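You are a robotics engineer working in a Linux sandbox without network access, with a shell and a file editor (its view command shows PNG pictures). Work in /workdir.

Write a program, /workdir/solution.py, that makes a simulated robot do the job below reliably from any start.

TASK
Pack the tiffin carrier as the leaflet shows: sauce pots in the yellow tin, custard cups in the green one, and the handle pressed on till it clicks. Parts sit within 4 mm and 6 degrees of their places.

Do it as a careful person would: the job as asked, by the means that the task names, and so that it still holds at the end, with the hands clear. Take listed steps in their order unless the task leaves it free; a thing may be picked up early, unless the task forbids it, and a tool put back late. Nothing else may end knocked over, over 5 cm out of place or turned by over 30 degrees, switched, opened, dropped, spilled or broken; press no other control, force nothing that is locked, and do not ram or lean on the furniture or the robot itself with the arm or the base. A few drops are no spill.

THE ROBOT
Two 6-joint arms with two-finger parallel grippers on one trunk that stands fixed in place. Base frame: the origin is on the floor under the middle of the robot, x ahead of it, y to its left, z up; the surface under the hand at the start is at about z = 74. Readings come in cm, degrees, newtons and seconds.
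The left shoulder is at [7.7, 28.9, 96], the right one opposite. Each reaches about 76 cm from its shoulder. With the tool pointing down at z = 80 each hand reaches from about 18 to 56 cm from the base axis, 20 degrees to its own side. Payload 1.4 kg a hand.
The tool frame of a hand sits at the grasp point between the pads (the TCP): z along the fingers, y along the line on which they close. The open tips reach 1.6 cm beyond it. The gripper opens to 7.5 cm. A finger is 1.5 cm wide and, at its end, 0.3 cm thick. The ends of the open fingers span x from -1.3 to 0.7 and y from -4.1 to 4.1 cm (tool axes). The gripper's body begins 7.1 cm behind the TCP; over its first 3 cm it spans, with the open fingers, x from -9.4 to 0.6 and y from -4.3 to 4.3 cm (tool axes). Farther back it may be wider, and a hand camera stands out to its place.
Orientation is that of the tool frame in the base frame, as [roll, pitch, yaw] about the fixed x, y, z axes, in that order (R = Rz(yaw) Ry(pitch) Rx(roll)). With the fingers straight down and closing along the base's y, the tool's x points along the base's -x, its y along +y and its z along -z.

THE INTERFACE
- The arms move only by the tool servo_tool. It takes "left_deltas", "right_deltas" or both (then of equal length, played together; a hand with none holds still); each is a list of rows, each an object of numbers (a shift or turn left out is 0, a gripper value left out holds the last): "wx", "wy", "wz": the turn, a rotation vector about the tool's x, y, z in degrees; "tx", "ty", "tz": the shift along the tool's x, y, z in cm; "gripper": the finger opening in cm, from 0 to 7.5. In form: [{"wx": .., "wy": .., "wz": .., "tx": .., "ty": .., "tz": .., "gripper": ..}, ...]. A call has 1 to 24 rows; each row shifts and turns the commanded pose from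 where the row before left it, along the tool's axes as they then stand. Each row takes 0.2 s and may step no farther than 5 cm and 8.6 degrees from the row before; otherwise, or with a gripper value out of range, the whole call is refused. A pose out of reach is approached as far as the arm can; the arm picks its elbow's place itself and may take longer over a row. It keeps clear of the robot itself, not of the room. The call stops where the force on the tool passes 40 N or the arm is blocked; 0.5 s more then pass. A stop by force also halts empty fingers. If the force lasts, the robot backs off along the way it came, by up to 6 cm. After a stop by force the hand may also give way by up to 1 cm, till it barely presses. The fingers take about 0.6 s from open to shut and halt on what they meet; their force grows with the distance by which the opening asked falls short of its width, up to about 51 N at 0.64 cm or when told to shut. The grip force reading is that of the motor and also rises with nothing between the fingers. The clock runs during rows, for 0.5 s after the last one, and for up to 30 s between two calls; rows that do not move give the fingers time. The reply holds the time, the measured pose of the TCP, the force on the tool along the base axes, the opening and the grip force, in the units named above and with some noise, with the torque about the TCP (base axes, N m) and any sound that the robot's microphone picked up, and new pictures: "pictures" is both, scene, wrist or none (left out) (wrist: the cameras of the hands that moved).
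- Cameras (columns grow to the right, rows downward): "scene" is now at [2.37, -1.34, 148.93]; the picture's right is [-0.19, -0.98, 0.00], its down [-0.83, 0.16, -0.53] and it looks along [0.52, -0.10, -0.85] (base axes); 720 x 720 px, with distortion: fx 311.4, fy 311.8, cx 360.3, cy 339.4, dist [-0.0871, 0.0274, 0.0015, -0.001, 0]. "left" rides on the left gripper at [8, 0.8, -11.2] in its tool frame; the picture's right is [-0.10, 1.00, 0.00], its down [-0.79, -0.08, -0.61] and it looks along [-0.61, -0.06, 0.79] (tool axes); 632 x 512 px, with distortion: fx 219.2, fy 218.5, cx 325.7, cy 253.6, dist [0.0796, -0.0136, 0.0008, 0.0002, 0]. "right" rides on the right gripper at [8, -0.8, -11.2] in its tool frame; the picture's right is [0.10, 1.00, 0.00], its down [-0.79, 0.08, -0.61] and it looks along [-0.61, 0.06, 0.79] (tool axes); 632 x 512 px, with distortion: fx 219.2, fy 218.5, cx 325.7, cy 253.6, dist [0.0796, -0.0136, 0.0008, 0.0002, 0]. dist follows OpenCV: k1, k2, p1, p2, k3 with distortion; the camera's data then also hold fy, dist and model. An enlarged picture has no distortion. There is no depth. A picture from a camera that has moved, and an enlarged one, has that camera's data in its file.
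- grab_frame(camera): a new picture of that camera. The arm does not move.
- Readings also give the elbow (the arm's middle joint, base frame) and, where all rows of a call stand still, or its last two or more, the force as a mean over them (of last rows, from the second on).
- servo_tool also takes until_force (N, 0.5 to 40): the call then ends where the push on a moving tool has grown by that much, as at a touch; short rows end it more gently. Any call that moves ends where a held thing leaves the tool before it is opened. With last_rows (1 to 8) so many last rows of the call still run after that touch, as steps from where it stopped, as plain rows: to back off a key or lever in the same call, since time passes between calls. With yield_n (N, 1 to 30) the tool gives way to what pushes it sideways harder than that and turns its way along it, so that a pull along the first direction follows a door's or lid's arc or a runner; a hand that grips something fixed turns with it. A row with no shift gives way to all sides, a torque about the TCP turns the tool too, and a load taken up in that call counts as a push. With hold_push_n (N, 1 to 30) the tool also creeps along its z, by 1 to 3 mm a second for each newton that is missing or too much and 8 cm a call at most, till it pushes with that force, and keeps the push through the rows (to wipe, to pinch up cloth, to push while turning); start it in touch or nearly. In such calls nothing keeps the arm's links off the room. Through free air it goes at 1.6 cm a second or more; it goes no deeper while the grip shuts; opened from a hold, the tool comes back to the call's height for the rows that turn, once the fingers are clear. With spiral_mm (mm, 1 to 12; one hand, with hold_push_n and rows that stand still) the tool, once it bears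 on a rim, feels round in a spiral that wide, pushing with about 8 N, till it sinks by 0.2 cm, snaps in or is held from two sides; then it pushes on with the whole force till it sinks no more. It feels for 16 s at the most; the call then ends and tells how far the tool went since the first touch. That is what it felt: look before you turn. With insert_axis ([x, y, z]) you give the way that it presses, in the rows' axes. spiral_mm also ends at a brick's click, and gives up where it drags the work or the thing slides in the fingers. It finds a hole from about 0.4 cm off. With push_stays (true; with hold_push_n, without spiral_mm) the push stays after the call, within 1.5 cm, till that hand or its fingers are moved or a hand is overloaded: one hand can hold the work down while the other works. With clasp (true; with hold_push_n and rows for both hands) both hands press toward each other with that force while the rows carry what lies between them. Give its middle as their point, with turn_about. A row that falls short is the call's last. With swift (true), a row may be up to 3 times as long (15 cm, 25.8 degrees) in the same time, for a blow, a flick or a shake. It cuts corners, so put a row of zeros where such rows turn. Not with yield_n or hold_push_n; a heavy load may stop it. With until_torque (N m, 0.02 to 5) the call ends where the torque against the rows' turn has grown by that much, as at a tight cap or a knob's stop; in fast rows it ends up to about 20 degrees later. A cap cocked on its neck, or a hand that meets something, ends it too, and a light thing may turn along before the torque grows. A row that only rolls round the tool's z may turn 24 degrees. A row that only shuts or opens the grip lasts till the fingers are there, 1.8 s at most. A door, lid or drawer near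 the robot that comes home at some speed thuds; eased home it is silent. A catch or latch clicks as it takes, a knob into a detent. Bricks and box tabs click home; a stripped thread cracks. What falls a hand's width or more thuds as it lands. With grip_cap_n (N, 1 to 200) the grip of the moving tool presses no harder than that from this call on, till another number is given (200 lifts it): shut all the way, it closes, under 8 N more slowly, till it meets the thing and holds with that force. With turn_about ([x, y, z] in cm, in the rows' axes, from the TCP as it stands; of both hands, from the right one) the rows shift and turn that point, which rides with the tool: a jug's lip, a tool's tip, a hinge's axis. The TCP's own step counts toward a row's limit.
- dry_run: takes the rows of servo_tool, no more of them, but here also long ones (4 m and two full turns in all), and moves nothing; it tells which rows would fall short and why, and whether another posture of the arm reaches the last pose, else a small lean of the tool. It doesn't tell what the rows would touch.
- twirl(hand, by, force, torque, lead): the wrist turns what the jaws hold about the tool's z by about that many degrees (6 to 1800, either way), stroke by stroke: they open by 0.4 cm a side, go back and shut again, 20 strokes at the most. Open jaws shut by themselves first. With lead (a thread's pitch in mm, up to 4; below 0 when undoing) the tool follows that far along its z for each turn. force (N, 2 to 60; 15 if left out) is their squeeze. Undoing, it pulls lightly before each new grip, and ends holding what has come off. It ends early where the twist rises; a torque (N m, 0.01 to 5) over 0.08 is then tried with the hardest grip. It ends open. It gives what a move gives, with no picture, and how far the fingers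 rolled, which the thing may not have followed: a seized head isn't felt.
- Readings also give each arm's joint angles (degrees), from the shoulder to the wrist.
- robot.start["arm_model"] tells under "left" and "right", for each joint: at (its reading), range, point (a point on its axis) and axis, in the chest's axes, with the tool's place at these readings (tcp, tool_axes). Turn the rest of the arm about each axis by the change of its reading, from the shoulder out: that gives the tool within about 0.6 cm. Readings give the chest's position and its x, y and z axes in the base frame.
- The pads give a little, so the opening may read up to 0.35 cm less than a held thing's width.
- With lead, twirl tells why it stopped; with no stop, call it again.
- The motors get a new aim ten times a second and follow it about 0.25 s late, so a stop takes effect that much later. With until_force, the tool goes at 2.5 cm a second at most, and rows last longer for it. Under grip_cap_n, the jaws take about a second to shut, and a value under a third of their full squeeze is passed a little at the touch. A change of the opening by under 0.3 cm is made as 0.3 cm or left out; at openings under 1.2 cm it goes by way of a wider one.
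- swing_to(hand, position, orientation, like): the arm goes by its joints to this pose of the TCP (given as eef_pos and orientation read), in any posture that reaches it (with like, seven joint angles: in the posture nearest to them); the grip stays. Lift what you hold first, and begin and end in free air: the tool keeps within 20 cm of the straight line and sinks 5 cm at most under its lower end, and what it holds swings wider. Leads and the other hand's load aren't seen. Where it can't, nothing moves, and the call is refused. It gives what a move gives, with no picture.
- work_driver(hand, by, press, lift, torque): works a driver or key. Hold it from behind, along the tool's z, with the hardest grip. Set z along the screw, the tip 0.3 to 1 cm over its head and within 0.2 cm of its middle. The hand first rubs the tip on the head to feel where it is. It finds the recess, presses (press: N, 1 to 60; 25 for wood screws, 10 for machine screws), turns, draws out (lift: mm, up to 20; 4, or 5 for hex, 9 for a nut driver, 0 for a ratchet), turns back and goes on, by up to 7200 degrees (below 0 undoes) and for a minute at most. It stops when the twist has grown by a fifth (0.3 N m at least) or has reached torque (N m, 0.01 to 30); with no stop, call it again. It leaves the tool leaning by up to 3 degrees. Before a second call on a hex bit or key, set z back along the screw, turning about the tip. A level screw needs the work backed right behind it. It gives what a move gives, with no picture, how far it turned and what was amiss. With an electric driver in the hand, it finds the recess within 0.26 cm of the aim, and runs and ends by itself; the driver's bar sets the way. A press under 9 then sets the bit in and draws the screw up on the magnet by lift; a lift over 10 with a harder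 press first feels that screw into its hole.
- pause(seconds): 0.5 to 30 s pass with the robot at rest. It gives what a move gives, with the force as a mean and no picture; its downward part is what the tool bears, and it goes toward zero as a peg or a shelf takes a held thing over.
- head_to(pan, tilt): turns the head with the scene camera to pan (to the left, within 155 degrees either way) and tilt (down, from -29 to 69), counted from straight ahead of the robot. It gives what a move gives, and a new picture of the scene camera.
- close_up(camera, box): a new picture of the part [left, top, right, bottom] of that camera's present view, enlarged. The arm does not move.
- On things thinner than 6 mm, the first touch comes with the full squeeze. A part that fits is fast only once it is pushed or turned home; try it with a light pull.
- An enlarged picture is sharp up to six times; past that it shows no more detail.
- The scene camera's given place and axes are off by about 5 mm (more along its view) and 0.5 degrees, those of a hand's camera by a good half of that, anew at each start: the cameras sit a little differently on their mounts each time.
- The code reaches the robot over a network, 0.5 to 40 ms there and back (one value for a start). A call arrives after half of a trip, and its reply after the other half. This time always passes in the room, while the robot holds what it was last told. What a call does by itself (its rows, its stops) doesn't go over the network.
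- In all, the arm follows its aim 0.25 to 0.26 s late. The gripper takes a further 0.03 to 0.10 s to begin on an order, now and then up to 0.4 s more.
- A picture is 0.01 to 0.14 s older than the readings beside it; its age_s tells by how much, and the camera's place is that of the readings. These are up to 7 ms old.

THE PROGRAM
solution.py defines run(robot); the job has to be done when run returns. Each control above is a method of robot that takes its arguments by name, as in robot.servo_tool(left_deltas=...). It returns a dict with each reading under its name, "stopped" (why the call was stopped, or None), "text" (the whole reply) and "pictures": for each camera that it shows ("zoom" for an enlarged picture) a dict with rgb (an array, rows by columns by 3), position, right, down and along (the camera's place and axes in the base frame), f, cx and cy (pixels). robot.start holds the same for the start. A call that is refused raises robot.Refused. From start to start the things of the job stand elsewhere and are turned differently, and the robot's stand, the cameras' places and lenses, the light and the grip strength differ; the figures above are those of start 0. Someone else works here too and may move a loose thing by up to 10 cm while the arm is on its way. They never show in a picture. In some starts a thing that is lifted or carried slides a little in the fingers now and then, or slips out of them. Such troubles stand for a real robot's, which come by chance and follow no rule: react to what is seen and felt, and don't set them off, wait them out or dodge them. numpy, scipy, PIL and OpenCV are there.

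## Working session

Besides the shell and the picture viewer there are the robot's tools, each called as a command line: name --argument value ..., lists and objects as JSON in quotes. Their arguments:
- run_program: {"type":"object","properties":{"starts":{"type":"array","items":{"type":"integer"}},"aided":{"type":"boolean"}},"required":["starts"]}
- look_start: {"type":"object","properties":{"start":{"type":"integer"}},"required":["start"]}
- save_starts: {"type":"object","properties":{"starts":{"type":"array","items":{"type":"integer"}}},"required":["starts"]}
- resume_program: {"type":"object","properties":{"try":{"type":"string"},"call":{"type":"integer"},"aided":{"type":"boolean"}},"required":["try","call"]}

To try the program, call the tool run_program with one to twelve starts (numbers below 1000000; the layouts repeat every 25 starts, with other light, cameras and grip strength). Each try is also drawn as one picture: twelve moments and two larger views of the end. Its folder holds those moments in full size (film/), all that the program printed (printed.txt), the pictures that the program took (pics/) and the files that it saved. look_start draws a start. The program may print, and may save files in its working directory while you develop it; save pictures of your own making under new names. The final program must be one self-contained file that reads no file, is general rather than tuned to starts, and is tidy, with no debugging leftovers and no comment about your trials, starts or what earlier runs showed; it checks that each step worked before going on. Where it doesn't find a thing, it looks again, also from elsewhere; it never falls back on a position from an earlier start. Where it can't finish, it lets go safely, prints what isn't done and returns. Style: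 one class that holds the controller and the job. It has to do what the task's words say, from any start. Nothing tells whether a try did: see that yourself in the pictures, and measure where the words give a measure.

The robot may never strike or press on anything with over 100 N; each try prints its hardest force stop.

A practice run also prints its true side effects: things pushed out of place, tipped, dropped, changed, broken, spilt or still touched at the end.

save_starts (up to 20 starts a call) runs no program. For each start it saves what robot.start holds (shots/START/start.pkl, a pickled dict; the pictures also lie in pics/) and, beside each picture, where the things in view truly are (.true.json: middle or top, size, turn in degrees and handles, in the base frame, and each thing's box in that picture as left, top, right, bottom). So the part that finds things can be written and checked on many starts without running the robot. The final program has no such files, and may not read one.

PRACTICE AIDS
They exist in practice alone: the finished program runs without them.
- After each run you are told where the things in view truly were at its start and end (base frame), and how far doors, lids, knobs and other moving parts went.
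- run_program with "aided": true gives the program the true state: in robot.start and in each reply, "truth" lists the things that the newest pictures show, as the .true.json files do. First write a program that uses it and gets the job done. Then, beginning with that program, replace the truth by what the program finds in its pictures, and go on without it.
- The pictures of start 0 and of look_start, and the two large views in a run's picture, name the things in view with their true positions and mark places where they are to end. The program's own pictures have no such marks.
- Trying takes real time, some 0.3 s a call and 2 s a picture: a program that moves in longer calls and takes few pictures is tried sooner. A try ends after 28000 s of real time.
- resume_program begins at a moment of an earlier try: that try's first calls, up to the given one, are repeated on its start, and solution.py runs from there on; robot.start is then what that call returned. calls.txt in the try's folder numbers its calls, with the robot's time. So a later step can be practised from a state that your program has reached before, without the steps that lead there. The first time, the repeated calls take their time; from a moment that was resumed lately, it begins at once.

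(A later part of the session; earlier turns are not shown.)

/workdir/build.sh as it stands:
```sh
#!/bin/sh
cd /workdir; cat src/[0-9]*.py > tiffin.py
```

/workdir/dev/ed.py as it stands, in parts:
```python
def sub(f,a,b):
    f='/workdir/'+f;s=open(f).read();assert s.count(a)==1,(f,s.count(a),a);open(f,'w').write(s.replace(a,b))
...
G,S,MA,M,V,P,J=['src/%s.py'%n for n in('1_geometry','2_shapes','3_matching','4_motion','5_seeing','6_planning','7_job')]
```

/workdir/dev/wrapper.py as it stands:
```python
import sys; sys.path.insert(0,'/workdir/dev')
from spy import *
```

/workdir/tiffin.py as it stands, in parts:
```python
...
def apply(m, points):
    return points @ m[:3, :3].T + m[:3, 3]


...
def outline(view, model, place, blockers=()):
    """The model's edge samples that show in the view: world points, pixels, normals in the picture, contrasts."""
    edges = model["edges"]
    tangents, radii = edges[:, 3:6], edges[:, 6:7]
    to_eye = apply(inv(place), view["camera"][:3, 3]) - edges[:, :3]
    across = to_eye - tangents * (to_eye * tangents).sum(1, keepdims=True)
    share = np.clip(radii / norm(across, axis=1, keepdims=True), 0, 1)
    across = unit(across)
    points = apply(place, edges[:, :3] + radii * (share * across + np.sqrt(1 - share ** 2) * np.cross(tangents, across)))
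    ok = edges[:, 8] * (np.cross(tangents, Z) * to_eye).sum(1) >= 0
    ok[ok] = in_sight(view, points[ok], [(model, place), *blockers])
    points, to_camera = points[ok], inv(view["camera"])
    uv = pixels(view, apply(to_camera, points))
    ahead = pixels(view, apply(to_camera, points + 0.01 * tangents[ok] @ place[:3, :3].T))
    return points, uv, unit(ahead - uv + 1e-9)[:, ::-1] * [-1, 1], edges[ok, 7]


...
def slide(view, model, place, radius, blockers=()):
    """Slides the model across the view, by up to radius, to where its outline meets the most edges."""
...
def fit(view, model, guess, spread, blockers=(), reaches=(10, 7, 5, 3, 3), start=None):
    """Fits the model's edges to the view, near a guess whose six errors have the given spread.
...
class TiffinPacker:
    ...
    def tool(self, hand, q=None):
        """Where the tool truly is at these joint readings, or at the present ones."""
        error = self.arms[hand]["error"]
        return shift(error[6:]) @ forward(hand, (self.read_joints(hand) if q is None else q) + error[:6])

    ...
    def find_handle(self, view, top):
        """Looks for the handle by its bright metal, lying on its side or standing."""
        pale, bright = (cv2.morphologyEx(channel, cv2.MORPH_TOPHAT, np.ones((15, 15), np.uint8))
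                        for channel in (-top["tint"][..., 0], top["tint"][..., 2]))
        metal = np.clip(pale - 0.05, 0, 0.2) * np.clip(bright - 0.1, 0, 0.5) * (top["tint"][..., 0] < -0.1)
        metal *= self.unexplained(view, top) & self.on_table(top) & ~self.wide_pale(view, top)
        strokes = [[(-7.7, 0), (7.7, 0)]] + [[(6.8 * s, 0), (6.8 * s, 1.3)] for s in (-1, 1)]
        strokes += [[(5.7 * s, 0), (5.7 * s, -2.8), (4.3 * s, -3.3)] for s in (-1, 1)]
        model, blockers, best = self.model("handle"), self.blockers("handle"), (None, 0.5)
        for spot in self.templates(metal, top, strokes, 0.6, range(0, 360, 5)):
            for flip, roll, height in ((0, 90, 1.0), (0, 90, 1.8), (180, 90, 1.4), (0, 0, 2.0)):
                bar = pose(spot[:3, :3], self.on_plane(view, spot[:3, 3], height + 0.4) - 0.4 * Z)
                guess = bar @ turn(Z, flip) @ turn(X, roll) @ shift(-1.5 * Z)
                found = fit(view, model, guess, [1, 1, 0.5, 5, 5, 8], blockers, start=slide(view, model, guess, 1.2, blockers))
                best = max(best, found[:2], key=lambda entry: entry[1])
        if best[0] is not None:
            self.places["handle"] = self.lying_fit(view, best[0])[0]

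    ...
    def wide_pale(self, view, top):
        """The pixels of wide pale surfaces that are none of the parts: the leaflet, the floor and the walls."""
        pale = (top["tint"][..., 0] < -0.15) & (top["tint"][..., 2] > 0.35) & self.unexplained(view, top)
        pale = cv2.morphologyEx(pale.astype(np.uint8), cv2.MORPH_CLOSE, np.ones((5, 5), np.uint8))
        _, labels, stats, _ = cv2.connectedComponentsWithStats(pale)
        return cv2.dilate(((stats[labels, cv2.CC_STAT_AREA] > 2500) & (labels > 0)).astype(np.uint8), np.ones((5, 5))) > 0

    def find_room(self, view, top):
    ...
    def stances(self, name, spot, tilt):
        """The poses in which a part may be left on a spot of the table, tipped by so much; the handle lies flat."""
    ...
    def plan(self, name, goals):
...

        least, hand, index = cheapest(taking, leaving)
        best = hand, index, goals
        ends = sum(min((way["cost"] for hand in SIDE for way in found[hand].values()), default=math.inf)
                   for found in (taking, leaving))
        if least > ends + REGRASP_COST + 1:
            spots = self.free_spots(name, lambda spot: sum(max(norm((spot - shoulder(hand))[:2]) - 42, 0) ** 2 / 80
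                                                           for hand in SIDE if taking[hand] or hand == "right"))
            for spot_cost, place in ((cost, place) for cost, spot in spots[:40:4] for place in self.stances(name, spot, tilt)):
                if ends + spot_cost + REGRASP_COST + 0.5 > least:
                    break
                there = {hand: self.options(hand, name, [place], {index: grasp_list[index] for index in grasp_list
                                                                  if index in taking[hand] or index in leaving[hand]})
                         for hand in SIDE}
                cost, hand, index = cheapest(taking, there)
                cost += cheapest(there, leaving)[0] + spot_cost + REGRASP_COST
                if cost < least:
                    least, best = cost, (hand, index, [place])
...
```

```bash
cd /workdir; cat src/7_job.py
```

```text
    # ------------------------------------------------------------ handling the parts

    def look_poses(self, hand, point, heights):
        """Clear tool poses from which a hand's camera sees a point of the table."""
        way, cloud = point - shoulder(hand), self.cloud()
        heading = math.degrees(math.atan2(way[1], way[0]))
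        for tilt, height in itertools.product((5, 20, 35), heights):
            tool = shift(point) @ pinch(0, 0, 0, heading, tilt) @ shift(-height * Z)
            body = self.body(hand, self.arms[hand]["opening"])
            room = min(self.clearance(hand, body, tool, cloud), *self.room_gaps(body, tool))
            if self.strain(hand, tool) < 1.2 and room >= 3:
                yield tool

    def meet(self, hand):
        """Before a hand's first grasp, learns its errors from a look at a large part, from a safe height."""
        if self.arms[hand]["seen at"] is not None:
            return
        self.calibrate_camera(hand)
        large = [(norm(place[:3, 3] - shoulder(hand)) + 15 * (name not in TINS), name)
                 for name, place in self.standing() if name in (*TINS, "frame", "lid")]
        for _, name in sorted(large):
            tool = next(self.look_poses(hand, self.places[name][:3, 3], (15, 20, 26)), None)
            if tool is not None:
                self.travel(hand, tool, 3.0)
                if self.sight(hand, name, 4.0):
                    return
        raise RuntimeError(f"the {hand} hand's camera finds none of the parts")

    def search(self, name):
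        """Looks with the hands' cameras for a thing that the scene camera does not see, first behind the frame."""
        spots = [np.array([x, y, self.table]) for x in (56, 34) for y in (-22, 2, -46, 26)]
        if "frame" in self.places:
            spots.insert(0, self.places["frame"][:3, 3] + 11 * X)
        for spot in spots:
            hand = "left" if spot[1] > 0 else "right"
            tool = next(self.look_poses(hand, spot, (26, 21, 16)), None)
            if tool is None:
                continue
            self.park("right" if hand == "left" else "left")
            self.meet(hand)
            self.travel(hand, tool, 3.0)
            self.detect(self.view(hand, spot + hoops(14, [0]), 1.0))
            if name in self.places:
                self.park(hand)
                return
        raise RuntimeError(f"the {name} is nowhere to be seen")

    def reach_for(self, hand, name, tool, way):
        """Puts the open fingers around a part, guided by the hand's camera."""
        back = way["back"]
        clear = self.depth(name, way["place"], tool, back)
        self.set_opening(hand, way["opening"])
        self.travel(hand, shift(back * (clear + 2.5)) @ tool)
        inside = self.at_frame(name, way["place"]) or self.exposure(hand, tool, name, way["place"]) < 0.5
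        for distance, radius in ((clear + 0.5, 1.5), (0.4, 0.8)):
            if not (self.sight(hand, name, radius) or inside and self.sight(hand, "frame", radius)):
                if not inside:
                    del self.places[name]
                raise RuntimeError(f"the {name} is not where it was")
            if radius > 1:
                self.settle(hand, shift(back * distance) @ tool, 0.25)
            else:
                self.go_straight(hand, shift(back * distance) @ tool, 0.6)
        self.sight(hand, name, 0.8)
        self.settle(hand, tool, 0.2)
        if norm(change(self.tool(hand), tool)[:3]) > 0.7:
            raise RuntimeError(f"the fingers do not come to rest around the {name}")

    def take(self, hand, name, grasp, way):
        """Grips a part, lifts it free and measures how it lies in the fingers."""
        place = way["place"]
        self.reach_for(hand, name, place @ grasp["tool"], way)
        self.sounds = ""
        self.held = {"hand": hand, "name": name, "grasp": grasp, "hold": inv(self.tool(hand)) @ place, "measured": False}
        del self.places[name]
        self.servo(hand, [{"gripper": 0}, {}, {}], grip_cap_n=grasp["force"])
        self.arms[hand]["opening"] = self.reply[hand + "_opening"]
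        self.go_straight(hand, shift(Z * self.rise(name, place)) @ self.tool(hand), 0.5)
        self.check_hold()

    def frame_view(self):
        points = apply(self.places["frame"], self.model("frame")["cloud"])
        if self.held:
            points = np.vstack([points, apply(self.held_pose(), self.model(self.held["name"])["cloud"])])
        return self.view("scene", points, 1.5)

    def refit_frame(self, view):
        """Measures the frame anew; while a hand hides part of it, the old measure stands unless it fits worse."""
        old = self.quality(view, "frame", self.places["frame"]) if self.held else 0.0
        place, quality = self.resting_fit(view, "frame", self.places["frame"], 8)
        if quality > max(0.5, old + 0.08):
            self.places["frame"] = place
        return max(quality, old) > 0.5

    def locate(self):
        """Measures the held part against the frame with two cameras; returns whether the hand's one saw the frame."""
        hand, scene = self.held["hand"], self.frame_view()
        found = self.refit_frame(scene)
        self.check_hold()
        sighted = self.sight(hand, "frame", 0.8) or found and self.sight(hand, "frame", 2.0)
        if not (sighted or found):
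            raise RuntimeError("the frame is not where it was")
        self.sight_held(scene)
        return sighted

    def misses(self, slot):
        """The ways from both ends of the held part to where they are at a pose against the frame."""
        ends = np.outer((-0.8, 0.8), self.model(self.held["name"])["size"] * X) + Z * self.mouth()
        return apply(self.places["frame"] @ slot, ends) - apply(self.held_pose(), ends)

    def align(self, slot, tolerance):
        """Brings the held part to a pose against the frame."""
        hand, name = self.held["hand"], self.held["name"]
        for attempt in range(9):
            sure = self.locate() or name not in SEATS
            tool = self.places["frame"] @ slot @ inv(self.held["hold"])
            if gap(self.body(hand, self.arms[hand]["opening"]), tool, self.cloud()) < -0.2:
                raise RuntimeError(f"the {name} has slid too far in the fingers")
            if sure and norm(self.misses(slot) * [1, 1, 0.5], axis=1).max() < tolerance * (1 + attempt / 5):
                return
            self.settle(hand, tool, 0.7 * tolerance)
        raise RuntimeError(f"the {name} does not come into line with its place")

    def sink(self, goal):
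        """Lowers the held part to a pose, and on by as much as friction has held the arm back."""
        hand = self.held["hand"]
        self.go_straight(hand, goal @ inv(self.held["hold"]), 0.4)
        short = (self.held_pose() - goal)[2, 3]
        if short > 0.25:
            self.go_straight(hand, shift(-short * Z) @ self.tool(hand), 0.4)

    def wiggle(self, goal):
        """Lowers the held part to a pose; while it is caught, wiggles it with a growing push, then eases off."""
        hand, hold = self.held["hand"], self.held["hold"]
        lead, way = self.arms[hand]["aim"] - self.read_joints(hand), self.arms[hand]["way"]
        self.go_straight(hand, goal @ inv(hold), 0.4)
        for stroke in range(12):
            short = (self.held_pose() - goal)[2, 3]
            if short < 0.45:
                break
            step = np.r_[apply(turn(Z, 137 * stroke), 0.15 * X) + (short - 0.3) * Z, 1.5 * (-1) ** stroke * Z]
            self.go_straight(hand, changed(goal, step) @ inv(hold), 0.15)
        if stroke:
            self.aim(hand, np.linspace(self.arms[hand]["aim"], self.read_joints(hand) + lead, 4)[1:])
            self.arms[hand]["way"] = way

    def thread(self, slot):
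        """Starts a held tin or the handle on the rods' tips; where it stays caught, lifts it and aims anew."""
        hand, name = self.held["hand"], self.held["name"]
        height = ROD_TOP + 0.4 - self.mouth() - slot[2, 3]
        started = shift(Z * max(height - 2, 0.1)) @ slot
        for _ in range(3):
            self.align(shift(Z * height) @ slot, 0.12)
            self.wiggle(self.places["frame"] @ started)
            self.locate()
            misses = self.misses(started)
            if norm(misses[:, :2], axis=1).max() < 0.55 and misses[:, 2].min() > -0.75:
                return
            self.go_straight(hand, shift(Z * (2.5 + misses[:, 2].max())) @ self.tool(hand), 0.5)
        raise RuntimeError(f"the {name} does not go onto the rods")

    def let_go(self, way):
        """Opens the fingers and draws them back."""
        hand, name, place = self.held["hand"], self.held["name"], self.held_pose()
        self.places[name], self.held = place, None
        self.set_opening(hand, way["opening"])
        tool = self.tool(hand)
        self.go_straight(hand, shift(way["back"] * (self.depth(name, place, tool, way["back"]) + 2)) @ tool, 0.6)

    def leave(self, goals):
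        """Sets the held part down at one of the goals, lets go and draws back."""
        hand, name = self.held["hand"], self.held["name"]
        grasp = dict(self.held["grasp"], tool=inv(self.held["hold"]))
        way = self.options(hand, name, goals, {0: grasp}).get(0)
        if way is None:
            raise RuntimeError(f"the {name} lies too askew in the fingers to be put in its place")
        goal = way["place"]
        rise = self.rise(name, goal)
        self.travel(hand, shift(Z * rise) @ goal @ grasp["tool"], 1.2 if name == "frame" else 2.5)
        if self.at_frame(name, goal):
            slot = inv(self.places["frame"]) @ goal
            self.align(shift(Z * rise) @ slot, 0.35)
            if name in (*TINS, "handle"):
                self.thread(slot)
            else:
                self.align(shift(Z * (0.9 if name == "lid" else 0.15)) @ slot, 0.12)
            if name in (*TINS, "lid"):
                self.sink(self.places["frame"] @ slot)
            self.daring = 0.0
        else:
            with contextlib.suppress(RuntimeError):
                self.check_hold()
            self.settle(hand, shift(Z * 0.8) @ goal @ inv(self.held["hold"]), 0.25)
            self.sink(goal)
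        self.let_go(way)

    def carry(self, name, goals):
        """Moves a part to one of the goals or, on its way there, to a free spot."""
        hand, grasp, way, goals = self.plan(name, goals)
        self.meet(hand)
        self.take(hand, name, grasp, way)
        self.leave(goals)

    def put_aside(self):
        """Sets the held part down on the nearest free spot of the table."""
        hand, name, here = self.held["hand"], self.held["name"], self.held_pose()
        if self.at_frame(name, here):
            self.go_straight(hand, shift(Z * self.rise(name, here)) @ self.tool(hand), 0.6)
        try:
            self.check_hold()
        except RuntimeError:
            if self.reply[hand + "_opening"] < 0.4 * self.held["grasp"]["width"]:
                self.held = None
                return
        spots = self.free_spots(name, lambda spot: norm(spot - here[:3, 3]) / 8)
        goals = [place for _, spot in spots[:24:4] for place in self.stances(name, spot, tipped(here))]
        if name == "handle" and abs(self.held["hold"][2, 2]) > 0.7:
            goals = [shift(spot) @ turn(Z, angle) for _, spot in spots[:24:4] for angle in range(0, 180, 30)]
        self.leave(goals)

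    def set_down(self):
        """The last resort for a held part: lowers it until it touches what is under it, and lets go."""
        hand, grasp = self.held["hand"], self.held["grasp"]
        height = apply(self.held_pose(), self.model(self.held["name"])["cloud"])[:, 2].min() - self.table
        with contextlib.suppress(RuntimeError):
            self.go_straight(hand, shift(-height * Z) @ self.tool(hand), 0.5, until_force=12)
        if self.held:
            self.let_go({"opening": grasp["width"] + 2 * grasp["play"], "back": Z})

    def press(self):
        """Grips the resting handle from above and presses it down, harder and harder, until it clicks."""
        self.unbook("handle")
        hand, grasp, way = self.pressing_grasp()
        self.meet(hand)
        self.reach_for(hand, "handle", way["place"] @ grasp["tool"], way)
        self.servo(hand, [{"gripper": 0}, {}, {}], grip_cap_n=grasp["force"])
        start, rest = self.tool(hand), self.arms[hand]["aim"]
        jacobian = self.jacobian(hand, apply(inv(start) @ way["place"], Z * GRIP_Z))
        try:
            for force in np.arange(4, 31, 3):
                drift = change(start, self.tool(hand))[:2]
                if self.clicked() or norm(drift) > 1.0:
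                    break
                push = np.degrees(jacobian[:3].T @ np.r_[-4 * drift, -force]) / STIFFNESS
                self.aim(hand, np.linspace(self.arms[hand]["aim"], rest + push, 4)[1:])
        finally:
            self.aim(hand, np.linspace(self.arms[hand]["aim"], rest, 7)[1:])
            self.set_opening(hand, way["opening"] + 1)
            self.go_straight(hand, shift(4 * way["back"]) @ self.tool(hand), 0.6)
        if not self.clicked():
            raise RuntimeError("the handle did not click")

    def clicked(self):
        return "snap" in self.sounds or "click" in self.sounds

    def clear_hands(self):
        for way_down in (self.put_aside, self.put_aside, self.set_down):
            if self.held:
                self.attempt(way_down)
        for hand in SIDE:
            self.park(hand)

    # ------------------------------------------------------------ the job

    def survey(self):
        """Brings the places of all things up to date; one that shows nowhere else is taken to be hidden."""
        for name, place in self.standing():
            if self.at_frame(name, place):
                self.book(name, inv(self.places["frame"]) @ place)
        view, hidden_places = self.table_view(), {}
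        for name, place in self.standing():
            if KIND[name] in HOLDER and lean(place) > 8:
                del self.places[name]
                continue
            found, quality = self.lying_fit(view, place) if name == "handle" else self.resting_fit(view, name, place, 4)
            if quality > 0.55:
                self.places[name] = found
                continue
            del self.places[name]
            if name != "frame" or quality > 0.3:
                hidden_places[name] = place
        self.detect(view)
        self.places = {**hidden_places, **self.places}

    def find_in_frame(self, view, name):
        """Looks for a part in and around the places where it belongs, and books it as it lies; returns its slot."""
        frame, slots = self.places["frame"], self.slots(name)
        searches = [(slots, [0.5, 0.5, 0.04, 3, 3, 5], 1.0, 0.53), (slots, [1.5] * 3 + [12] * 3, 2.5, 0.6)]
        if name == "handle":
            toppled = [slots[0] @ shift(Z) @ turn(Z, angle) @ turn(X, roll) @ shift(-2.9 * Z)
                       for angle in range(-30, 31, 12) for roll in (-125, -95, 95, 125)]
            searches.append((toppled, [1.5, 1.5, 0.7, 10, 10, 8], 4.0, 0.6))
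        for guesses, spread, radius, enough in searches:
            place, quality, _ = max((self.match(view, name, frame @ guess, spread, radius) for guess in guesses),
                                    key=lambda found: found[1])
            if quality > enough and self.at_frame(name, place):
                self.book(name, inv(frame) @ place)
                return min(slots, key=lambda slot: norm((self.packed[name] - slot)[:3, 3]))
        return None

    def verify(self, view, name):
        """Measures how a part sits in the frame; one that sits badly no longer counts as packed."""
        self.unbook(name)
        self.refit_frame(view)
        slot = self.find_in_frame(view, name)
        if slot is None:
            del self.places[name]
            raise RuntimeError(f"the {name} is not in the carrier")
        found, tries = self.packed[name], [attempt[0] for attempt in self.attempts]
        offset = change(slot, found, self.model(name)["centre"])[:3]
        strict = name not in SEATS and tries[-1] == name and tries.count(name) <= 3
        fits = norm(offset) < (0.28 if strict else 0.36) and lean(found) < (2 if name in (*TINS, "lid") else 4)
        if fits or name == "handle" and self.clicked():
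            if name in TINS:
                self.book(name, shift(np.clip(offset, -LUG_PLAY, LUG_PLAY) * [1, 1, 0]) @ slot)
            else:
                self.book(name, shift(slot[:3, 3] + offset * [1, 1, 0]) @ turn(Z, yaw(found)))
        else:
            self.unbook(name)

    def inspect(self):
        """Checks the uppermost parts in the frame, and whether a lost part has fallen into it."""
        view = self.frame_view()
        for name in self.undone()[:1]:
            if name in self.missing() and any(attempt[0] == name for attempt in self.attempts):
                self.find_in_frame(view, name)
        top = STEPS[max([-1] + [STEPS.index(name) for name in self.packed])]
        for name in [name for name in self.packed if name == top or KIND[name] == KIND[top] in HOLDER]:
            self.verify(view, name)
        self.refit_frame(view)

    def prepare(self):
        """Takes both arms out of the way and finds the table."""
        self.reply = self.robot.head_to(pan=-12, tilt=58)
        self.lenses["scene"] = self.reply["pictures"]["scene"]
        for hand in SIDE:
            top = self.raised(hand, self.tool(hand), max(0.0, self.table + 27 - self.tool(hand)[2, 3]))
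            up = self.line(hand, self.tool(hand), top, 2.0)
            self.follow(hand, up + self.sweep(hand, top, self.tool(hand, PARKED)))
        self.survey()
        self.level()
        self.places = {}

    def undone(self):
        steps = [name for name in STEPS if name not in self.packed]
        return steps or ([] if self.clicked() else ["the handle's click"])

    def advance(self):
        """Looks at how things stand and does the next thing that is to be done."""
        self.clear_hands()
        self.survey()
        if "frame" not in self.places:
            self.search("frame")
        self.inspect()
        if "handle" in self.packed:
            if not self.clicked():
                self.press()
            return
        name = self.undone()[0]
        if name not in self.places:
            self.search(name)
        goals = [] if self.packed or self.at_frame(name, self.places[name]) else self.frame_goals()
        if goals:
            self.carry("frame", goals[:1])
        elif KIND[name] in HOLDER and tipped(self.places[name]):
            self.carry(name, self.righting_goals(name))
        else:
            self.carry(name, [self.places["frame"] @ slot for slot in self.slots(name)])

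    def attempt(self, step):
        """Whether a step went through."""
        try:
            step()
            return True
        except (RuntimeError, ValueError, self.robot.Refused) as trouble:
            self.report(trouble)
            return False

    def run(self):
        troubles = 0 if self.attempt(self.prepare) or self.attempt(self.prepare) else math.inf
        for _ in range(60):
            if not self.undone() or troubles > 12:
                break
            troubles += not self.attempt(self.advance)
        self.attempt(self.clear_hands)
        print("Not done: " + ", ".join(self.undone()) if self.undone() else "The tiffin carrier is packed.")

    def report(self, trouble):
        print(f"Trying anew: {trouble}")


def run(robot):
    TiffinPacker(robot).run()
```

```bash
cd /workdir; cat dev/ed.py; cat dev/spy.py; cat dev/g4.py
```

```text
def sub(f,a,b):
    f='/workdir/'+f;s=open(f).read();assert s.count(a)==1,(f,s.count(a),a);open(f,'w').write(s.replace(a,b))
def between(f,a,b,new):
    f='/workdir/'+f;s=open(f).read();i=s.index(a);j=s.index(b,i) if b else len(s);open(f,'w').write(s[:i]+new+s[j:])
G,S,MA,M,V,P,J=['src/%s.py'%n for n in('1_geometry','2_shapes','3_matching','4_motion','5_seeing','6_planning','7_job')]
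"""Debug wrapper: logs what the packer does, compares with the truth, keeps overlays."""
from dbg import *
import traceback, os
class Rob:
    def __init__(s,robot): s.robot=robot;s.start=robot.start;s.Refused=robot.Refused;s.truth=robot.start.get('truth',[]);s.n=0
    def __getattr__(s,k):
        f=getattr(s.robot,k)
        def g(**kw):
            r=f(**kw);s.n+=1
            if r.get('truth'): s.truth=r['truth']
            for l in r['text'].split('\n'):
                if any(w in l.lower() for w in('sound','click','thud','hear','out of reach')): LOG('   TEXT',l[:200])
            return r
        return g
F=[None]
def LOG(*a):
    if F[0] is None: F[0]=open('log.txt','w')
    print(*a,file=F[0],flush=True)
def rel(name,truth):
    f=[x for x in truth if x['name']=='carrier frame']
    if not f: return ''
    F=np.linalg.inv(t.shift([*f[0]['centre'][:2],74])@t.turn(t.Z,f[0]['yaw']))
    return [(t.apply(F,np.array(x['centre'])).round(2).tolist(),x['tilt']) for x in truth if x['name']==TRUE.get(name,name) and np.linalg.norm(t.apply(F,np.array(x['centre']))[:2])<8]
class Spy(t.TiffinPacker):
    def __init__(s,robot):
        super().__init__(Rob(robot));s.k=0;s.keep=[]
    def L(s,*a): LOG('%3d %5.0fs'%(s.robot.n,s.reply['clock']),*a)
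    def match(s,view,name,guess,spread,radius,tries=20):
        o=super().match(view,name,guess,spread,radius,tries)
        if getattr(s,'quiet',None) is not None: s.quiet.append((t.lean(o[0]),float(o[1])));return o
        if tries<20 and view['image'].shape[1]>900: return o
        s.note(view,name,guess,o)
        if o[1]<.55:
            import gzip;lite=lambda m:{k:v for k,v in m.items() if k in('solids','bowls','centre','size')}
            pickle.dump((dict(image=cv2.imencode('.png',view['image'].round().astype(np.uint8))[1],**{k:view[k] for k in('camera','f','cx','cy')}),name,s.model(name),guess,spread,radius,[(lite(m),p) for m,p in s.blockers(name)],o),gzip.open('m%03d.pkz'%s.k,'wb',1))
        return o
    def note(s,view,name,guess,o):
        s.k+=1;cam='scene' if view['camera'][2,3]>140 else 'hand'
        s.L('  fit#%d %s %s q%.2f d'%(s.k,cam,name,o[1]),t.change(guess,o[0],s.model(name)['centre']).round(2),versus(s,name,o[0],s.robot.truth)[len(name):] if cam=='scene' else '')
        bl=s.blockers(name)
        cv2.imwrite('f%03d.jpg'%s.k,overlay(view,[(s.model(name),o[0],bl,(255,0,255))])[...,::-1])
        if name.split()[-1] in getattr(s,'KEEP',()): pickle.dump((dict(image=cv2.imencode('.png',view['image'].round().astype(np.uint8))[1],**{k:view[k] for k in('camera','f','cx','cy')}),name,guess,o,[(None,p) for m,p in bl],s.robot.truth),open('f%03d.pkl'%s.k,'wb'))
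    def refit_frame(s,view):
        b=s.places['frame'];o=super().refit_frame(view)
        if s.held and s.places['frame'] is not b: s.L('  FRAME MOVED',t.change(b,s.places['frame']).round(2))
        return o
    def wiggle(s,goal):
        n=s.robot.n;super().wiggle(goal);s.L('WIGGLE',s.held['name'],s.robot.n-n-1)
    def misses(s,slot):
        o=super().misses(slot);s.L('  MISS',o[0].round(2),o[1].round(2),'z %.1f'%slot[2,3]);return o
    def find_small(s,view,top,name):
        s.quiet=[];super().find_small(view,top,name);qs,s.quiet=s.quiet,None
        if name in s.places:
            w=s.places[name];s.k+=1;c=t.apply(w,s.model(name)['centre']);g=min([x for x in s.robot.truth if x['name']==TRUE[name]],key=lambda x:np.linalg.norm(c-x['centre']),default=None)
            s.L('SMALL#%d'%s.k,name,c.round(1),'lean %.0f'%t.lean(w),'best q by stance',[max([round(q,2) for l,q in qs if a<=l<b],default=0) for a,b in((0,40),(40,140),(140,181))],'true',g and (g['centre'],g['tilt']))
            u,v=t.pixels(view,t.apply(t.inv(view['camera']),c[None]))[0].astype(int);im=overlay(view,[(s.model(name),w,s.blockers(name),(255,0,255))],4)
            cv2.imwrite('f%03d.jpg'%s.k,im[max(4*v-180,0):4*v+180,max(4*u-180,0):4*u+180,::-1])
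    def report(s,e): s.L('TROUBLE',e);s.dump('trouble')
    def follow(s,hand,path,**o):
        a=s.arms[hand];b=(a['aim'].copy(),a['way'].copy(),s.read_joints(hand))
        try: super().follow(hand,path,**o)
        finally: s.keep.append((s.robot.n,hand,s.held and s.held['name'],len(path),b,np.array(path),(a['aim'].copy(),a['way'].copy(),s.read_joints(hand))))
    def learn(s,hand,*a):
        super().learn(hand,*a);s.L('     err',hand[0],s.arms[hand]['error'].round(1))
    def settle(s,hand,end,tol,*a):
        n=s.robot.n;b=t.change(s.tool(hand),end);super().settle(hand,end,tol,*a);s.L('  settle',s.robot.n-n,'from',b.round(2),'to',t.change(s.tool(hand),end).round(2),'fr',s.arms[hand]['friction'].round(1))
    def go_straight(s,hand,end,step=1.0,**o):
        super().go_straight(hand,end,step,**o)
        if step!=1.5: s.L('  straight rest',t.change(s.tool(hand),end).round(2),'open',s.reply[hand+'_opening'],'grip',s.reply[hand+'_finger_force'])
    def travel(s,hand,end,*a):
        t0=time.time();super().travel(hand,end,*a);s.L('  travel',hand,end[:3,3].round(1),'rest',t.change(s.tool(hand),end).round(1),'q',s.read_joints(hand).round(0))
    def dump(s,tag,*extra):
        d={k:v for k,v in s.__dict__.items() if k not in('robot','shapes','bodies','keep')};d['reply']={k:v for k,v in s.reply.items() if k!='pictures'}
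        d['lenses']={k:dict(v,rgb=np.zeros_like(v['rgb'][...,:1],dtype=bool)) for k,v in s.lenses.items()}
        import gzip;pickle.dump((d,extra),gzip.open('s%03d_%s.pkz'%(s.robot.n,tag.replace(' ','_')),'wb'))
    def plan(s,name,goals):
        s.dump(name,name,goals);t0=time.process_time();o=super().plan(name,goals);tool=o[2]['place']@o[1]['tool']
        s.L('PLAN',name,o[0],'grasp',o[1]['tool'][:3,3].round(1),'lean %.0f'%(180-t.lean(tool)),'direct' if o[3] is goals else 'relay',o[3][0][:3,3].round(1),'yaw %.0f'%t.yaw(o[3][0]),'cost %.1f %.1fs'%(o[2]['cost'],time.process_time()-t0));return o
    def survey(s):
        super().survey();s.L('SURVEY missing',s.missing(),'table %.2f'%s.table,'; '.join(versus(s,n,w,s.robot.truth) for n,w in s.standing() if n in('frame','handle')))
    def find_in_frame(s,view,name):
        o=super().find_in_frame(view,name);s.lean=None if o is None else t.lean(s.packed[name]);return o
    def verify(s,view,name):
        super().verify(view,name)
        s.L('PACKED' if name in s.packed else 'NOT PACKED',name,t.change(np.eye(4),s.packed[name] if name in s.packed else t.inv(s.places['frame'])@s.places.get(name,s.places['frame']))[:3].round(2),'lean %.1f'%s.lean,'true',rel(name,s.robot.truth))
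    def aim(s,hand,aims,**o):
        super().aim(hand,aims,**o)
        if getattr(s,'pressing',0): s.L('  push',s.tool(hand)[:3,3].round(2),'lead',(s.arms[hand]['aim']-s.read_joints(hand)).round(1),'F',s.reply[hand+'_contact_force'],s.reply[hand+'_wrist_torque'])
    def press(s):
        s.dump('press');s.L('PRESS');s.pressing=1
        try: super().press()
        finally: s.pressing=0
    def search(s,name): s.L('SEARCH',name);s.dump('search');super().search(name)
def run(robot,cls=Spy):
    p=cls(robot)
    try: p.run()
    except Exception: LOG(traceback.format_exc());print(traceback.format_exc()[-300:])
    pickle.dump(p.keep,open('moves.pkl','wb'));print('packed',len(p.packed))
from dbg import *
import gzip
p,_=state('/workdir/runs/029_start56/s571_trouble.pkz')
v=pickle.load(gzip.open('/workdir/runs/029_start56/m246.pkz'))[0];v['image']=cv2.imdecode(v['image'],1).astype(np.float32)
t0=time.time();print(p.find_in_frame(v,'handle') is not None,time.time()-t0)
p.unbook('handle');H=p.places['handle'];print(H.round(2),p.quality(v,'handle',H))
cv2.imwrite('/tmp/m.png',overlay(v,[(p.model('handle'),H,p.blockers('handle'),(255,0,255))])[...,::-1])
p.daring=0;p.attempts=[]
o=p.plan('handle',[p.places['frame']@s for s in p.slots('handle')]);print(o[0],o[1]['tool'].round(1),o[2]['cost'],o[3][0][:3,3])
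```

```bash
cd /workdir; cp -r src src_bak034; cat > /tmp/e.py <<'EOF'
import sys; sys.path.insert(0,'/workdir/dev')
from ed import *
sub(MA,"""    points = apply(place, edges[:, :3] + radii * (share * across + np.sqrt(1 - share ** 2) * np.cross(tangents, across)))
""","""    outward = share * across + np.sqrt(1 - share ** 2) * np.cross(tangents, across)
    points = apply(place, edges[:, :3] + radii * outward)
""")
sub(V,"""                found = fit(view, model, guess, [1, 1, 0.5, 5, 5, 8], blockers, start=slide(view, model, guess, 1.2, blockers))
""","""                start = slide(view, model, guess, 1.2, blockers)
                found = fit(view, model, guess, [1, 1, 0.5, 5, 5, 8], blockers, start=start)
""")
sub(V,"""        return cv2.dilate(((stats[labels, cv2.CC_STAT_AREA] > 2500) & (labels > 0)).astype(np.uint8), np.ones((5, 5))) > 0
""","""        wide = (stats[labels, cv2.CC_STAT_AREA] > 2500) & (labels > 0)
        return cv2.dilate(wide.astype(np.uint8), np.ones((5, 5))) > 0
""")
sub(P,"""            for spot_cost, place in ((cost, place) for cost, spot in spots[:40:4] for place in self.stances(name, spot, tilt)):
""","""            stops = [(cost, place) for cost, spot in spots[:40:4] for place in self.stances(name, spot, tilt)]
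            for spot_cost, place in stops:
""")
sub(J,"""        self.held = {"hand": hand, "name": name, "grasp": grasp, "hold": inv(self.tool(hand)) @ place, "measured": False}
""","""        hold = inv(self.tool(hand)) @ place
        self.held = {"hand": hand, "name": name, "grasp": grasp, "hold": hold, "measured": False}
""")
EOF
python3 /tmp/e.py; ./build.sh; awk 'length>120{print FILENAME": "FNR": "length}' tiffin.py; cp dev/wrapper.py solution.py; cat dev/g3.py; cat dev/dbg.py | head -60
```

```text
from dbg import *
import sys
p,(name,goals)=state(sys.argv[1])
print('daring',p.daring,'frame',p.places['frame'][:3,3],t.yaw(p.places['frame']),'handle',p.places['handle'].round(2))
hand=sys.argv[2] if len(sys.argv)>2 else 'right'
cloud=p.cloud(name)
for roll in (-90,-80,-70,-60,-50,50,60,70,80,90,105):
  for tilt in (0,15,30):
    g=t.handle_grasp(roll,tilt);s=''
    for tag,pl in (('take',p.places[name]),('leave',goals[0])):
      for a in (0,180):
        place=pl@t.turn(t.Z,a);tool=place@g['tool']
        if tool[2,2]>-.1: continue
        q=p.joints(hand,tool)
        if q is None: continue
        body=p.body(hand,3.2)
        s+=' | %s z%.2f q%s st%.1f floor%.2f gap%.2f c%.1f'%(tag,tool[2,2],q.round(0).astype(int).tolist(),p.strain(hand,tool),p.room_gaps(body,tool)[0],t.gap(body,tool,cloud),p.access(hand,name,place,g,cloud)['cost'])
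    if 'take' in s and 'leave' in s: print(roll,tilt,s)
import sys,pickle,time; sys.path.insert(0,'/workdir'); sys.path.insert(0,'/workdir/dev')
import tiffin as t, numpy as np, cv2
from vis import sheet
np.set_printoptions(precision=2,suppress=True,linewidth=200)
TRUE={'frame':'carrier frame','first pot':'sauce pot','second pot':'sauce pot','first cup':'custard cup','second cup':'custard cup','lid':'cream lid','handle':'carrier handle'}
def overlay(view,items,scale=1.0):
    im=cv2.resize(view['image'].clip(0,255).astype(np.uint8),None,fx=scale,fy=scale,interpolation=cv2.INTER_AREA if scale<1 else cv2.INTER_CUBIC)
    for model,place,bl,col in items:
        _,uv,_,_=t.outline(view,model,place,bl)
        for p in (uv+.5)*scale-.5: cv2.circle(im,(int(p[0]*8),int(p[1]*8)),7,col,-1,cv2.LINE_AA,3)
    return im
def versus(p,name,place,truth):
    c=t.apply(place,p.model(name)['centre']);g=[x for x in truth if x['name']==TRUE.get(name,name)]
    if not g: return '%s %s -'%(name,c.round(1))
    g=min(g,key=lambda x:np.linalg.norm(c-x['centre']))
    return '%s %s'%(name,(c-g['centre']).round(1))+(' %.0f'%((t.yaw(place)-g['yaw']+90)%180-90) if len(p.model(name)['turns'])==2 else '')
import json
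def loadpic(f):
    d=json.load(open(f[:-4]+'.json'));d['rgb']=cv2.imread(f)[...,::-1].copy();return d

def state(f):
    import gzip
    class R: start=pickle.load(open('/workdir/shots/4/start.pkl','rb'))
    p=t.TiffinPacker(R);d,extra=pickle.load(gzip.open(f));p.__dict__.update(d);p.book('none',None);return p,extra
```

run_program --starts '[79,81,25,26,27,30]' --aided true

```text
start 79: the program ran to its end; ended at 755 s after 570 calls; force stops 0; side effects: none; picture: runs/035_start79/film.png
truly, at the start (base frame, cm): carrier frame middle [46.9, -10.3, 82.8], turned -89.0 degrees; blue tin middle [37.0, 9.6, 76.5], turned 168.0 degrees; yellow tin middle [31.2, -10.1, 76.5], turned 78.0 degrees; green tin middle [39.0, -29.0, 76.5], turned -90.0 degrees; sauce pot middle [54.9, 8.6, 75.4], turned -6.0 degrees; sauce pot middle [51.4, 20.6, 75.4], turned -91.0 degrees; custard cup middle [33.6, -42.6, 75.3], turned 132.0 degrees; custard cup middle [35.3, -50.8, 75.3], turned -77.0 degrees; cream lid middle [62.8, -10.5, 75.6], turned -23.0 degrees; carrier handle middle [61.2, -37.5, 75.7], turned -45.0 degrees
truly, at the end (base frame, cm): carrier frame middle [45.0, -10.4, 82.8], turned -63.0 degrees; blue tin middle [45.1, -10.4, 77.3], turned 117.0 degrees; yellow tin middle [45.0, -10.4, 82.0], turned 117.0 degrees; green tin middle [45.0, -10.4, 86.5], turned -63.0 degrees; sauce pot middle [44.0, -8.0, 81.6], turned -130.0 degrees; cream lid middle [45.1, -10.5, 89.9], turned -28.0 degrees; carrier handle middle [45.0, -10.4, 93.2], turned 117.0 degrees
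The tiffin carrier is packed.
packed 9

start 81: the program ran to its end; ended at 826 s after 633 calls; force stops 0; side effects: none; picture: runs/035_start81/film.png
truly, at the start (base frame, cm): carrier frame middle [42.2, -13.6, 82.8], turned -8.0 degrees; blue tin middle [41.0, 1.5, 76.5], turned 0.0 degrees; yellow tin middle [46.6, 20.4, 76.5], turned 82.0 degrees; green tin middle [37.4, -38.0, 76.5], turned -45.0 degrees; sauce pot middle [35.2, 19.9, 75.4], turned -103.0 degrees; sauce pot middle [54.9, -0.1, 75.4], turned 14.0 degrees; custard cup middle [65.5, -54.3, 75.3], turned -115.0 degrees; custard cup middle [60.4, -28.2, 75.3], turned -12.0 degrees; cream lid middle [61.8, -14.3, 75.6], turned 127.0 degrees; carrier handle middle [42.9, -60.8, 74.9], turned -154.0 degrees; peg board middle [57.0, -46.0, 75.1], turned -90.0 degrees
truly, at the end (base frame, cm): carrier frame middle [45.3, -14.1, 82.8], turned -68.0 degrees; blue tin middle [45.4, -13.9, 77.3], turned 112.0 degrees; yellow tin middle [45.4, -14.0, 81.8], turned -68.0 degrees; green tin middle [45.4, -14.1, 86.3], turned -68.0 degrees; sauce pot middle [44.3, -11.6, 81.4], turned 84.0 degrees; sauce pot middle [46.4, -16.6, 81.4], turned 66.0 degrees; custard cup middle [46.5, -16.6, 85.8], turned 28.0 degrees; cream lid middle [45.6, -14.1, 89.7], turned 134.0 degrees; carrier handle middle [45.3, -14.1, 93.2], turned 112.0 degrees
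The tiffin carrier is packed.
packed 9

start 25: the program ran to its end; ended at 655 s after 533 calls; force stops 0; side effects: none; picture: runs/035_start25/film.png
truly, at the start (base frame, cm): carrier frame middle [52.9, -10.4, 82.8], turned -91.0 degrees; blue tin middle [37.3, 4.7, 76.5], turned -93.0 degrees; yellow tin middle [58.4, 9.3, 76.5], turned -112.0 degrees; green tin middle [34.0, -17.1, 76.5], turned 77.0 degrees; sauce pot middle [39.2, 32.4, 75.4], turned -88.0 degrees; sauce pot middle [45.0, 22.3, 75.4], turned 9.0 degrees; custard cup middle [50.7, -58.1, 75.3], turned 162.0 degrees; custard cup middle [42.5, -50.2, 75.3], turned -115.0 degrees; cream lid middle [55.1, -27.2, 75.6], turned 86.0 degrees; carrier handle middle [37.6, -40.8, 74.9], turned 148.0 degrees; peg board middle [57.0, -41.0, 75.1], turned -90.0 degrees
truly, at the end (base frame, cm): carrier frame middle [46.6, -12.3, 82.8], turned -66.0 degrees; blue tin middle [46.7, -12.5, 77.3], turned -66.0 degrees; yellow tin middle [46.6, -12.5, 81.8], turned -66.0 degrees; green tin middle [46.7, -12.4, 86.3], turned 114.0 degrees; sauce pot middle [47.7, -14.9, 81.4], turned -109.0 degrees; sauce pot middle [45.6, -10.1, 81.4], turned -176.0 degrees; custard cup middle [45.5, -10.0, 85.8], turned -114.0 degrees; custard cup middle [47.8, -14.9, 85.8], turned 75.0 degrees; cream lid middle [46.7, -12.4, 89.7], turned 110.0 degrees; carrier handle middle [46.6, -12.3, 93.2], turned 114.0 degrees
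The tiffin carrier is packed.
packed 9

start 26: the program ran to its end; ended at 732 s after 578 calls; force stops 0; side effects: none; picture: runs/035_start26/film.png
truly, at the start (base frame, cm): carrier frame middle [44.2, -7.7, 82.8], turned 178.0 degrees; blue tin middle [32.9, 12.3, 76.5], turned 17.0 degrees; yellow tin middle [52.4, 11.8, 76.5], turned 76.0 degrees; green tin middle [34.0, -24.0, 76.5], turned -90.0 degrees; sauce pot middle [50.9, 27.9, 75.4], turned 101.0 degrees; sauce pot middle [50.8, 34.9, 75.4], turned -148.0 degrees; custard cup middle [31.6, -36.2, 75.3], turned 119.0 degrees; custard cup middle [24.2, -22.9, 75.3], turned 66.0 degrees; cream lid middle [49.3, -22.2, 75.6], turned 76.0 degrees; carrier handle middle [49.0, -45.9, 75.8], turned -105.0 degrees; peg board middle [52.0, -38.1, 75.1], turned -63.0 degrees
truly, at the end (base frame, cm): carrier frame middle [43.5, -8.2, 82.8], turned 122.0 degrees; blue tin middle [43.3, -8.3, 77.3], turned -58.0 degrees; yellow tin middle [43.4, -8.4, 81.8], turned -58.0 degrees; green tin middle [43.5, -8.3, 86.3], turned -58.0 degrees; sauce pot middle [44.9, -10.7, 81.4], turned 43.0 degrees; sauce pot middle [41.9, -6.1, 81.4], turned 19.0 degrees; cream lid middle [43.5, -8.3, 89.7], turned 93.0 degrees; carrier handle middle [43.5, -8.2, 93.2], turned 122.0 degrees
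The tiffin carrier is packed.
packed 9

start 27: the program ran to its end; ended at 862 s after 738 calls; force stops 0; side effects: none; picture: runs/035_start27/film.png
truly, at the start (base frame, cm): carrier frame middle [50.9, -11.9, 82.8], turned -46.0 degrees; blue tin middle [32.2, 11.8, 76.5], turned -122.0 degrees; yellow tin middle [52.2, 5.8, 76.5], turned 4.0 degrees; green tin middle [28.2, -28.2, 76.5], turned 94.0 degrees; sauce pot middle [61.0, 24.3, 75.4], turned 120.0 degrees; sauce pot middle [39.9, 32.1, 75.4], turned 17.0 degrees; custard cup middle [41.6, -27.4, 75.3], turned -70.0 degrees; custard cup middle [27.0, -49.9, 75.3], turned 171.0 degrees; cream lid middle [54.7, -31.3, 75.6], turned -168.0 degrees; carrier handle middle [54.3, -49.5, 75.2], turned 159.0 degrees; peg board middle [45.7, -45.0, 75.1], turned -69.0 degrees
truly, at the end (base frame, cm): carrier frame middle [44.9, -13.2, 82.8], turned -67.0 degrees; blue tin middle [45.1, -13.3, 77.3], turned -67.0 degrees; yellow tin middle [45.0, -13.3, 81.8], turned -67.0 degrees; green tin middle [45.0, -13.3, 86.3], turned 113.0 degrees; sauce pot middle [46.0, -15.8, 81.4], turned 11.0 degrees; custard cup middle [46.0, -15.8, 85.8], turned 59.0 degrees; cream lid middle [44.9, -13.5, 89.7], turned -144.0 degrees; carrier handle middle [44.9, -13.2, 93.2], turned 113.0 degrees; peg board middle [45.6, -44.6, 75.1], turned -67.0 degrees
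The tiffin carrier is packed.
packed 9

start 30: the program ran to its end; ended at 799 s after 646 calls; force stops 0; side effects: none; picture: runs/035_start30/film.png
truly, at the start (base frame, cm): carrier frame middle [37.6, -11.2, 82.8], turned 82.0 degrees; blue tin middle [38.6, 17.0, 76.5], turned -101.0 degrees; yellow tin middle [56.0, 5.1, 76.5], turned 118.0 degrees; green tin middle [36.8, -31.0, 76.5], turned -126.0 degrees; sauce pot middle [31.6, 34.0, 75.4], turned 178.0 degrees; sauce pot middle [50.3, 21.4, 75.4], turned -131.0 degrees; custard cup middle [54.9, -13.0, 75.3], turned -73.0 degrees; custard cup middle [31.5, -51.2, 75.3], turned -122.0 degrees; cream lid middle [54.9, -25.4, 75.6], turned 80.0 degrees; carrier handle middle [53.3, -48.8, 74.9], turned 177.0 degrees; peg board middle [57.0, -36.0, 75.1], turned -90.0 degrees
truly, at the end (base frame, cm): carrier frame middle [42.4, -8.9, 82.8], turned 120.0 degrees; blue tin middle [42.5, -9.0, 77.3], turned -60.0 degrees; yellow tin middle [42.4, -8.9, 81.8], turned 120.0 degrees; green tin middle [42.5, -9.0, 86.3], turned -60.0 degrees; sauce pot middle [41.0, -6.5, 81.4], turned -93.0 degrees; sauce pot middle [43.8, -11.2, 81.4], turned -40.0 degrees; cream lid middle [42.6, -9.1, 89.7], turned 111.0 degrees; carrier handle middle [42.4, -8.9, 93.2], turned 120.0 degrees
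The tiffin carrier is packed.
packed 9
```

```bash
cd /workdir; ./sm 035; grep -h "WIGGLE" runs/035_start*/log.txt | awk '{print $4,$5,$6}' | tr '\n' ';'; echo; grep "PACKED" runs/035_start79/log.txt | cut -c1-170
```

```text
== runs/035_start25 13 plans 533   655s  The tiffin carrier is packed.
   TEXT heard: snap
== runs/035_start26 15 plans 578   732s  The tiffin carrier is packed.
 64    76s TROUBLE the left arm was stopped: stopped in row 10 (left hand): the held thing left the tool; the commanded pose is now the measured one
418   528s TROUBLE the right arm was stopped: stopped in row 6 (right hand): the held thing left the tool; the commanded pose is now the measured one
   TEXT heard: snap
== runs/035_start27 14 plans 738   862s  The tiffin carrier is packed.
 40    40s TROUBLE the right arm was stopped: row 1 (row 1: the arm can't take that pose from this posture; short by 0.0 cm and 4.0 degrees)
108   123s TROUBLE the yellow tin is not where it was
439   502s TROUBLE the green tin does not come into line with its place
   TEXT heard: snap
== runs/035_start30 16 plans 646   799s  The tiffin carrier is packed.
399   497s NOT PACKED first cup [-2.39  0.25 10.47] lean 0.5 true [([2.22, -0.36, 11.8], 0)]
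429   533s NOT PACKED first cup [-2.4   0.26 10.47] lean 0.5 true [([2.22, -0.36, 11.8], 0)]
   TEXT heard: snap
== runs/035_start79 15 plans 570   754s  The tiffin carrier is packed.
468   593s TROUBLE the handle is not where it was
473   600s TROUBLE no grasp brings the handle to its place
479   615s TROUBLE the handle is not where it was
488   637s TROUBLE the handle is not where it was
493   644s TROUBLE no grasp brings the handle to its place
   TEXT heard: snap
== runs/035_start81 16 plans 633   825s  The tiffin carrier is packed.
305   399s TROUBLE the green tin is not where it was
   TEXT heard: snap
blue tin 0;yellow tin 0;green tin 0;handle 0 ;blue tin 2;yellow tin 0;green tin 0;handle 0 ;blue tin 0;yellow tin 0;green tin 0;handle 5 ;blue tin 0;yellow tin 0;green tin 0;handle 0 ;blue tin 0;yellow tin 2;green tin 2;handle 0 ;blue tin 0;yellow tin 0;green tin 0;handle 2 ;
108   115s PACKED blue tin [-0.02 -0.    0.79] lean 0.1 true [([0.05, 0.09, 3.3], 0)]
163   175s PACKED yellow tin [-0.03 -0.06  5.27] lean 1.9 true [([0.0, 0.0, 8.0], 2)]
186   216s PACKED yellow tin [-0.03 -0.07  5.27] lean 1.9 true [([0.0, 0.0, 8.0], 2)]
219   264s PACKED first pot [-2.61  0.15  5.99] lean 2.4 true [([-2.59, 0.2, 7.6], 2)]
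244   306s PACKED first pot [-2.61  0.15  5.99] lean 2.4 true [([-2.59, 0.2, 7.6], 2)]
290   365s PACKED first pot [-2.6   0.14  5.99] lean 2.5 true [([-2.59, 0.2, 7.6], 2), ([2.91, -0.02, 7.6], 2)]
290   365s PACKED second pot [ 2.77 -0.1   5.99] lean 1.6 true [([-2.59, 0.2, 7.6], 2), ([2.91, -0.02, 7.6], 2)]
339   424s PACKED green tin [-0.03  0.04  9.75] lean 1.9 true [([0.0, 0.0, 12.5], 2)]
373   473s PACKED first cup [ 2.74  0.11 10.47] lean 2.1 true [([2.77, 0.16, 12.0], 2)]
411   518s PACKED first cup [ 2.73  0.1  10.47] lean 2.0 true [([-2.68, 0.02, 12.0], 2), ([2.77, 0.16, 12.0], 2)]
411   518s PACKED second cup [-2.67  0.02 10.47] lean 1.9 true [([-2.68, 0.02, 12.0], 2), ([2.77, 0.16, 12.0], 2)]
464   581s PACKED lid [ 0.08  0.02 14.12] lean 1.7 true [([0.13, 0.04, 15.9], 2)]
473   600s PACKED lid [ 0.08  0.02 14.12] lean 1.6 true [([0.13, 0.04, 15.9], 2)]
476   600s PACKED lid [ 0.08  0.02 14.12] lean 1.6 true [([0.13, 0.04, 15.9], 2)]
484   622s PACKED lid [ 0.08  0.02 14.12] lean 1.6 true [([0.13, 0.04, 15.9], 2)]
493   644s PACKED lid [ 0.08  0.02 14.12] lean 1.6 true [([0.13, 0.04, 15.9], 2)]
496   644s PACKED lid [ 0.08  0.02 14.12] lean 1.6 true [([0.13, 0.04, 15.9], 2)]
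544   718s PACKED handle [-0.11 -0.11 16.4 ] lean 0.6 true [([0.0, 0.0, 19.3], 0)]
570   754s PACKED handle [-0.17 -0.22 16.4 ] lean 0.6 true [([0.0, 0.0, 19.2], 0)]
```

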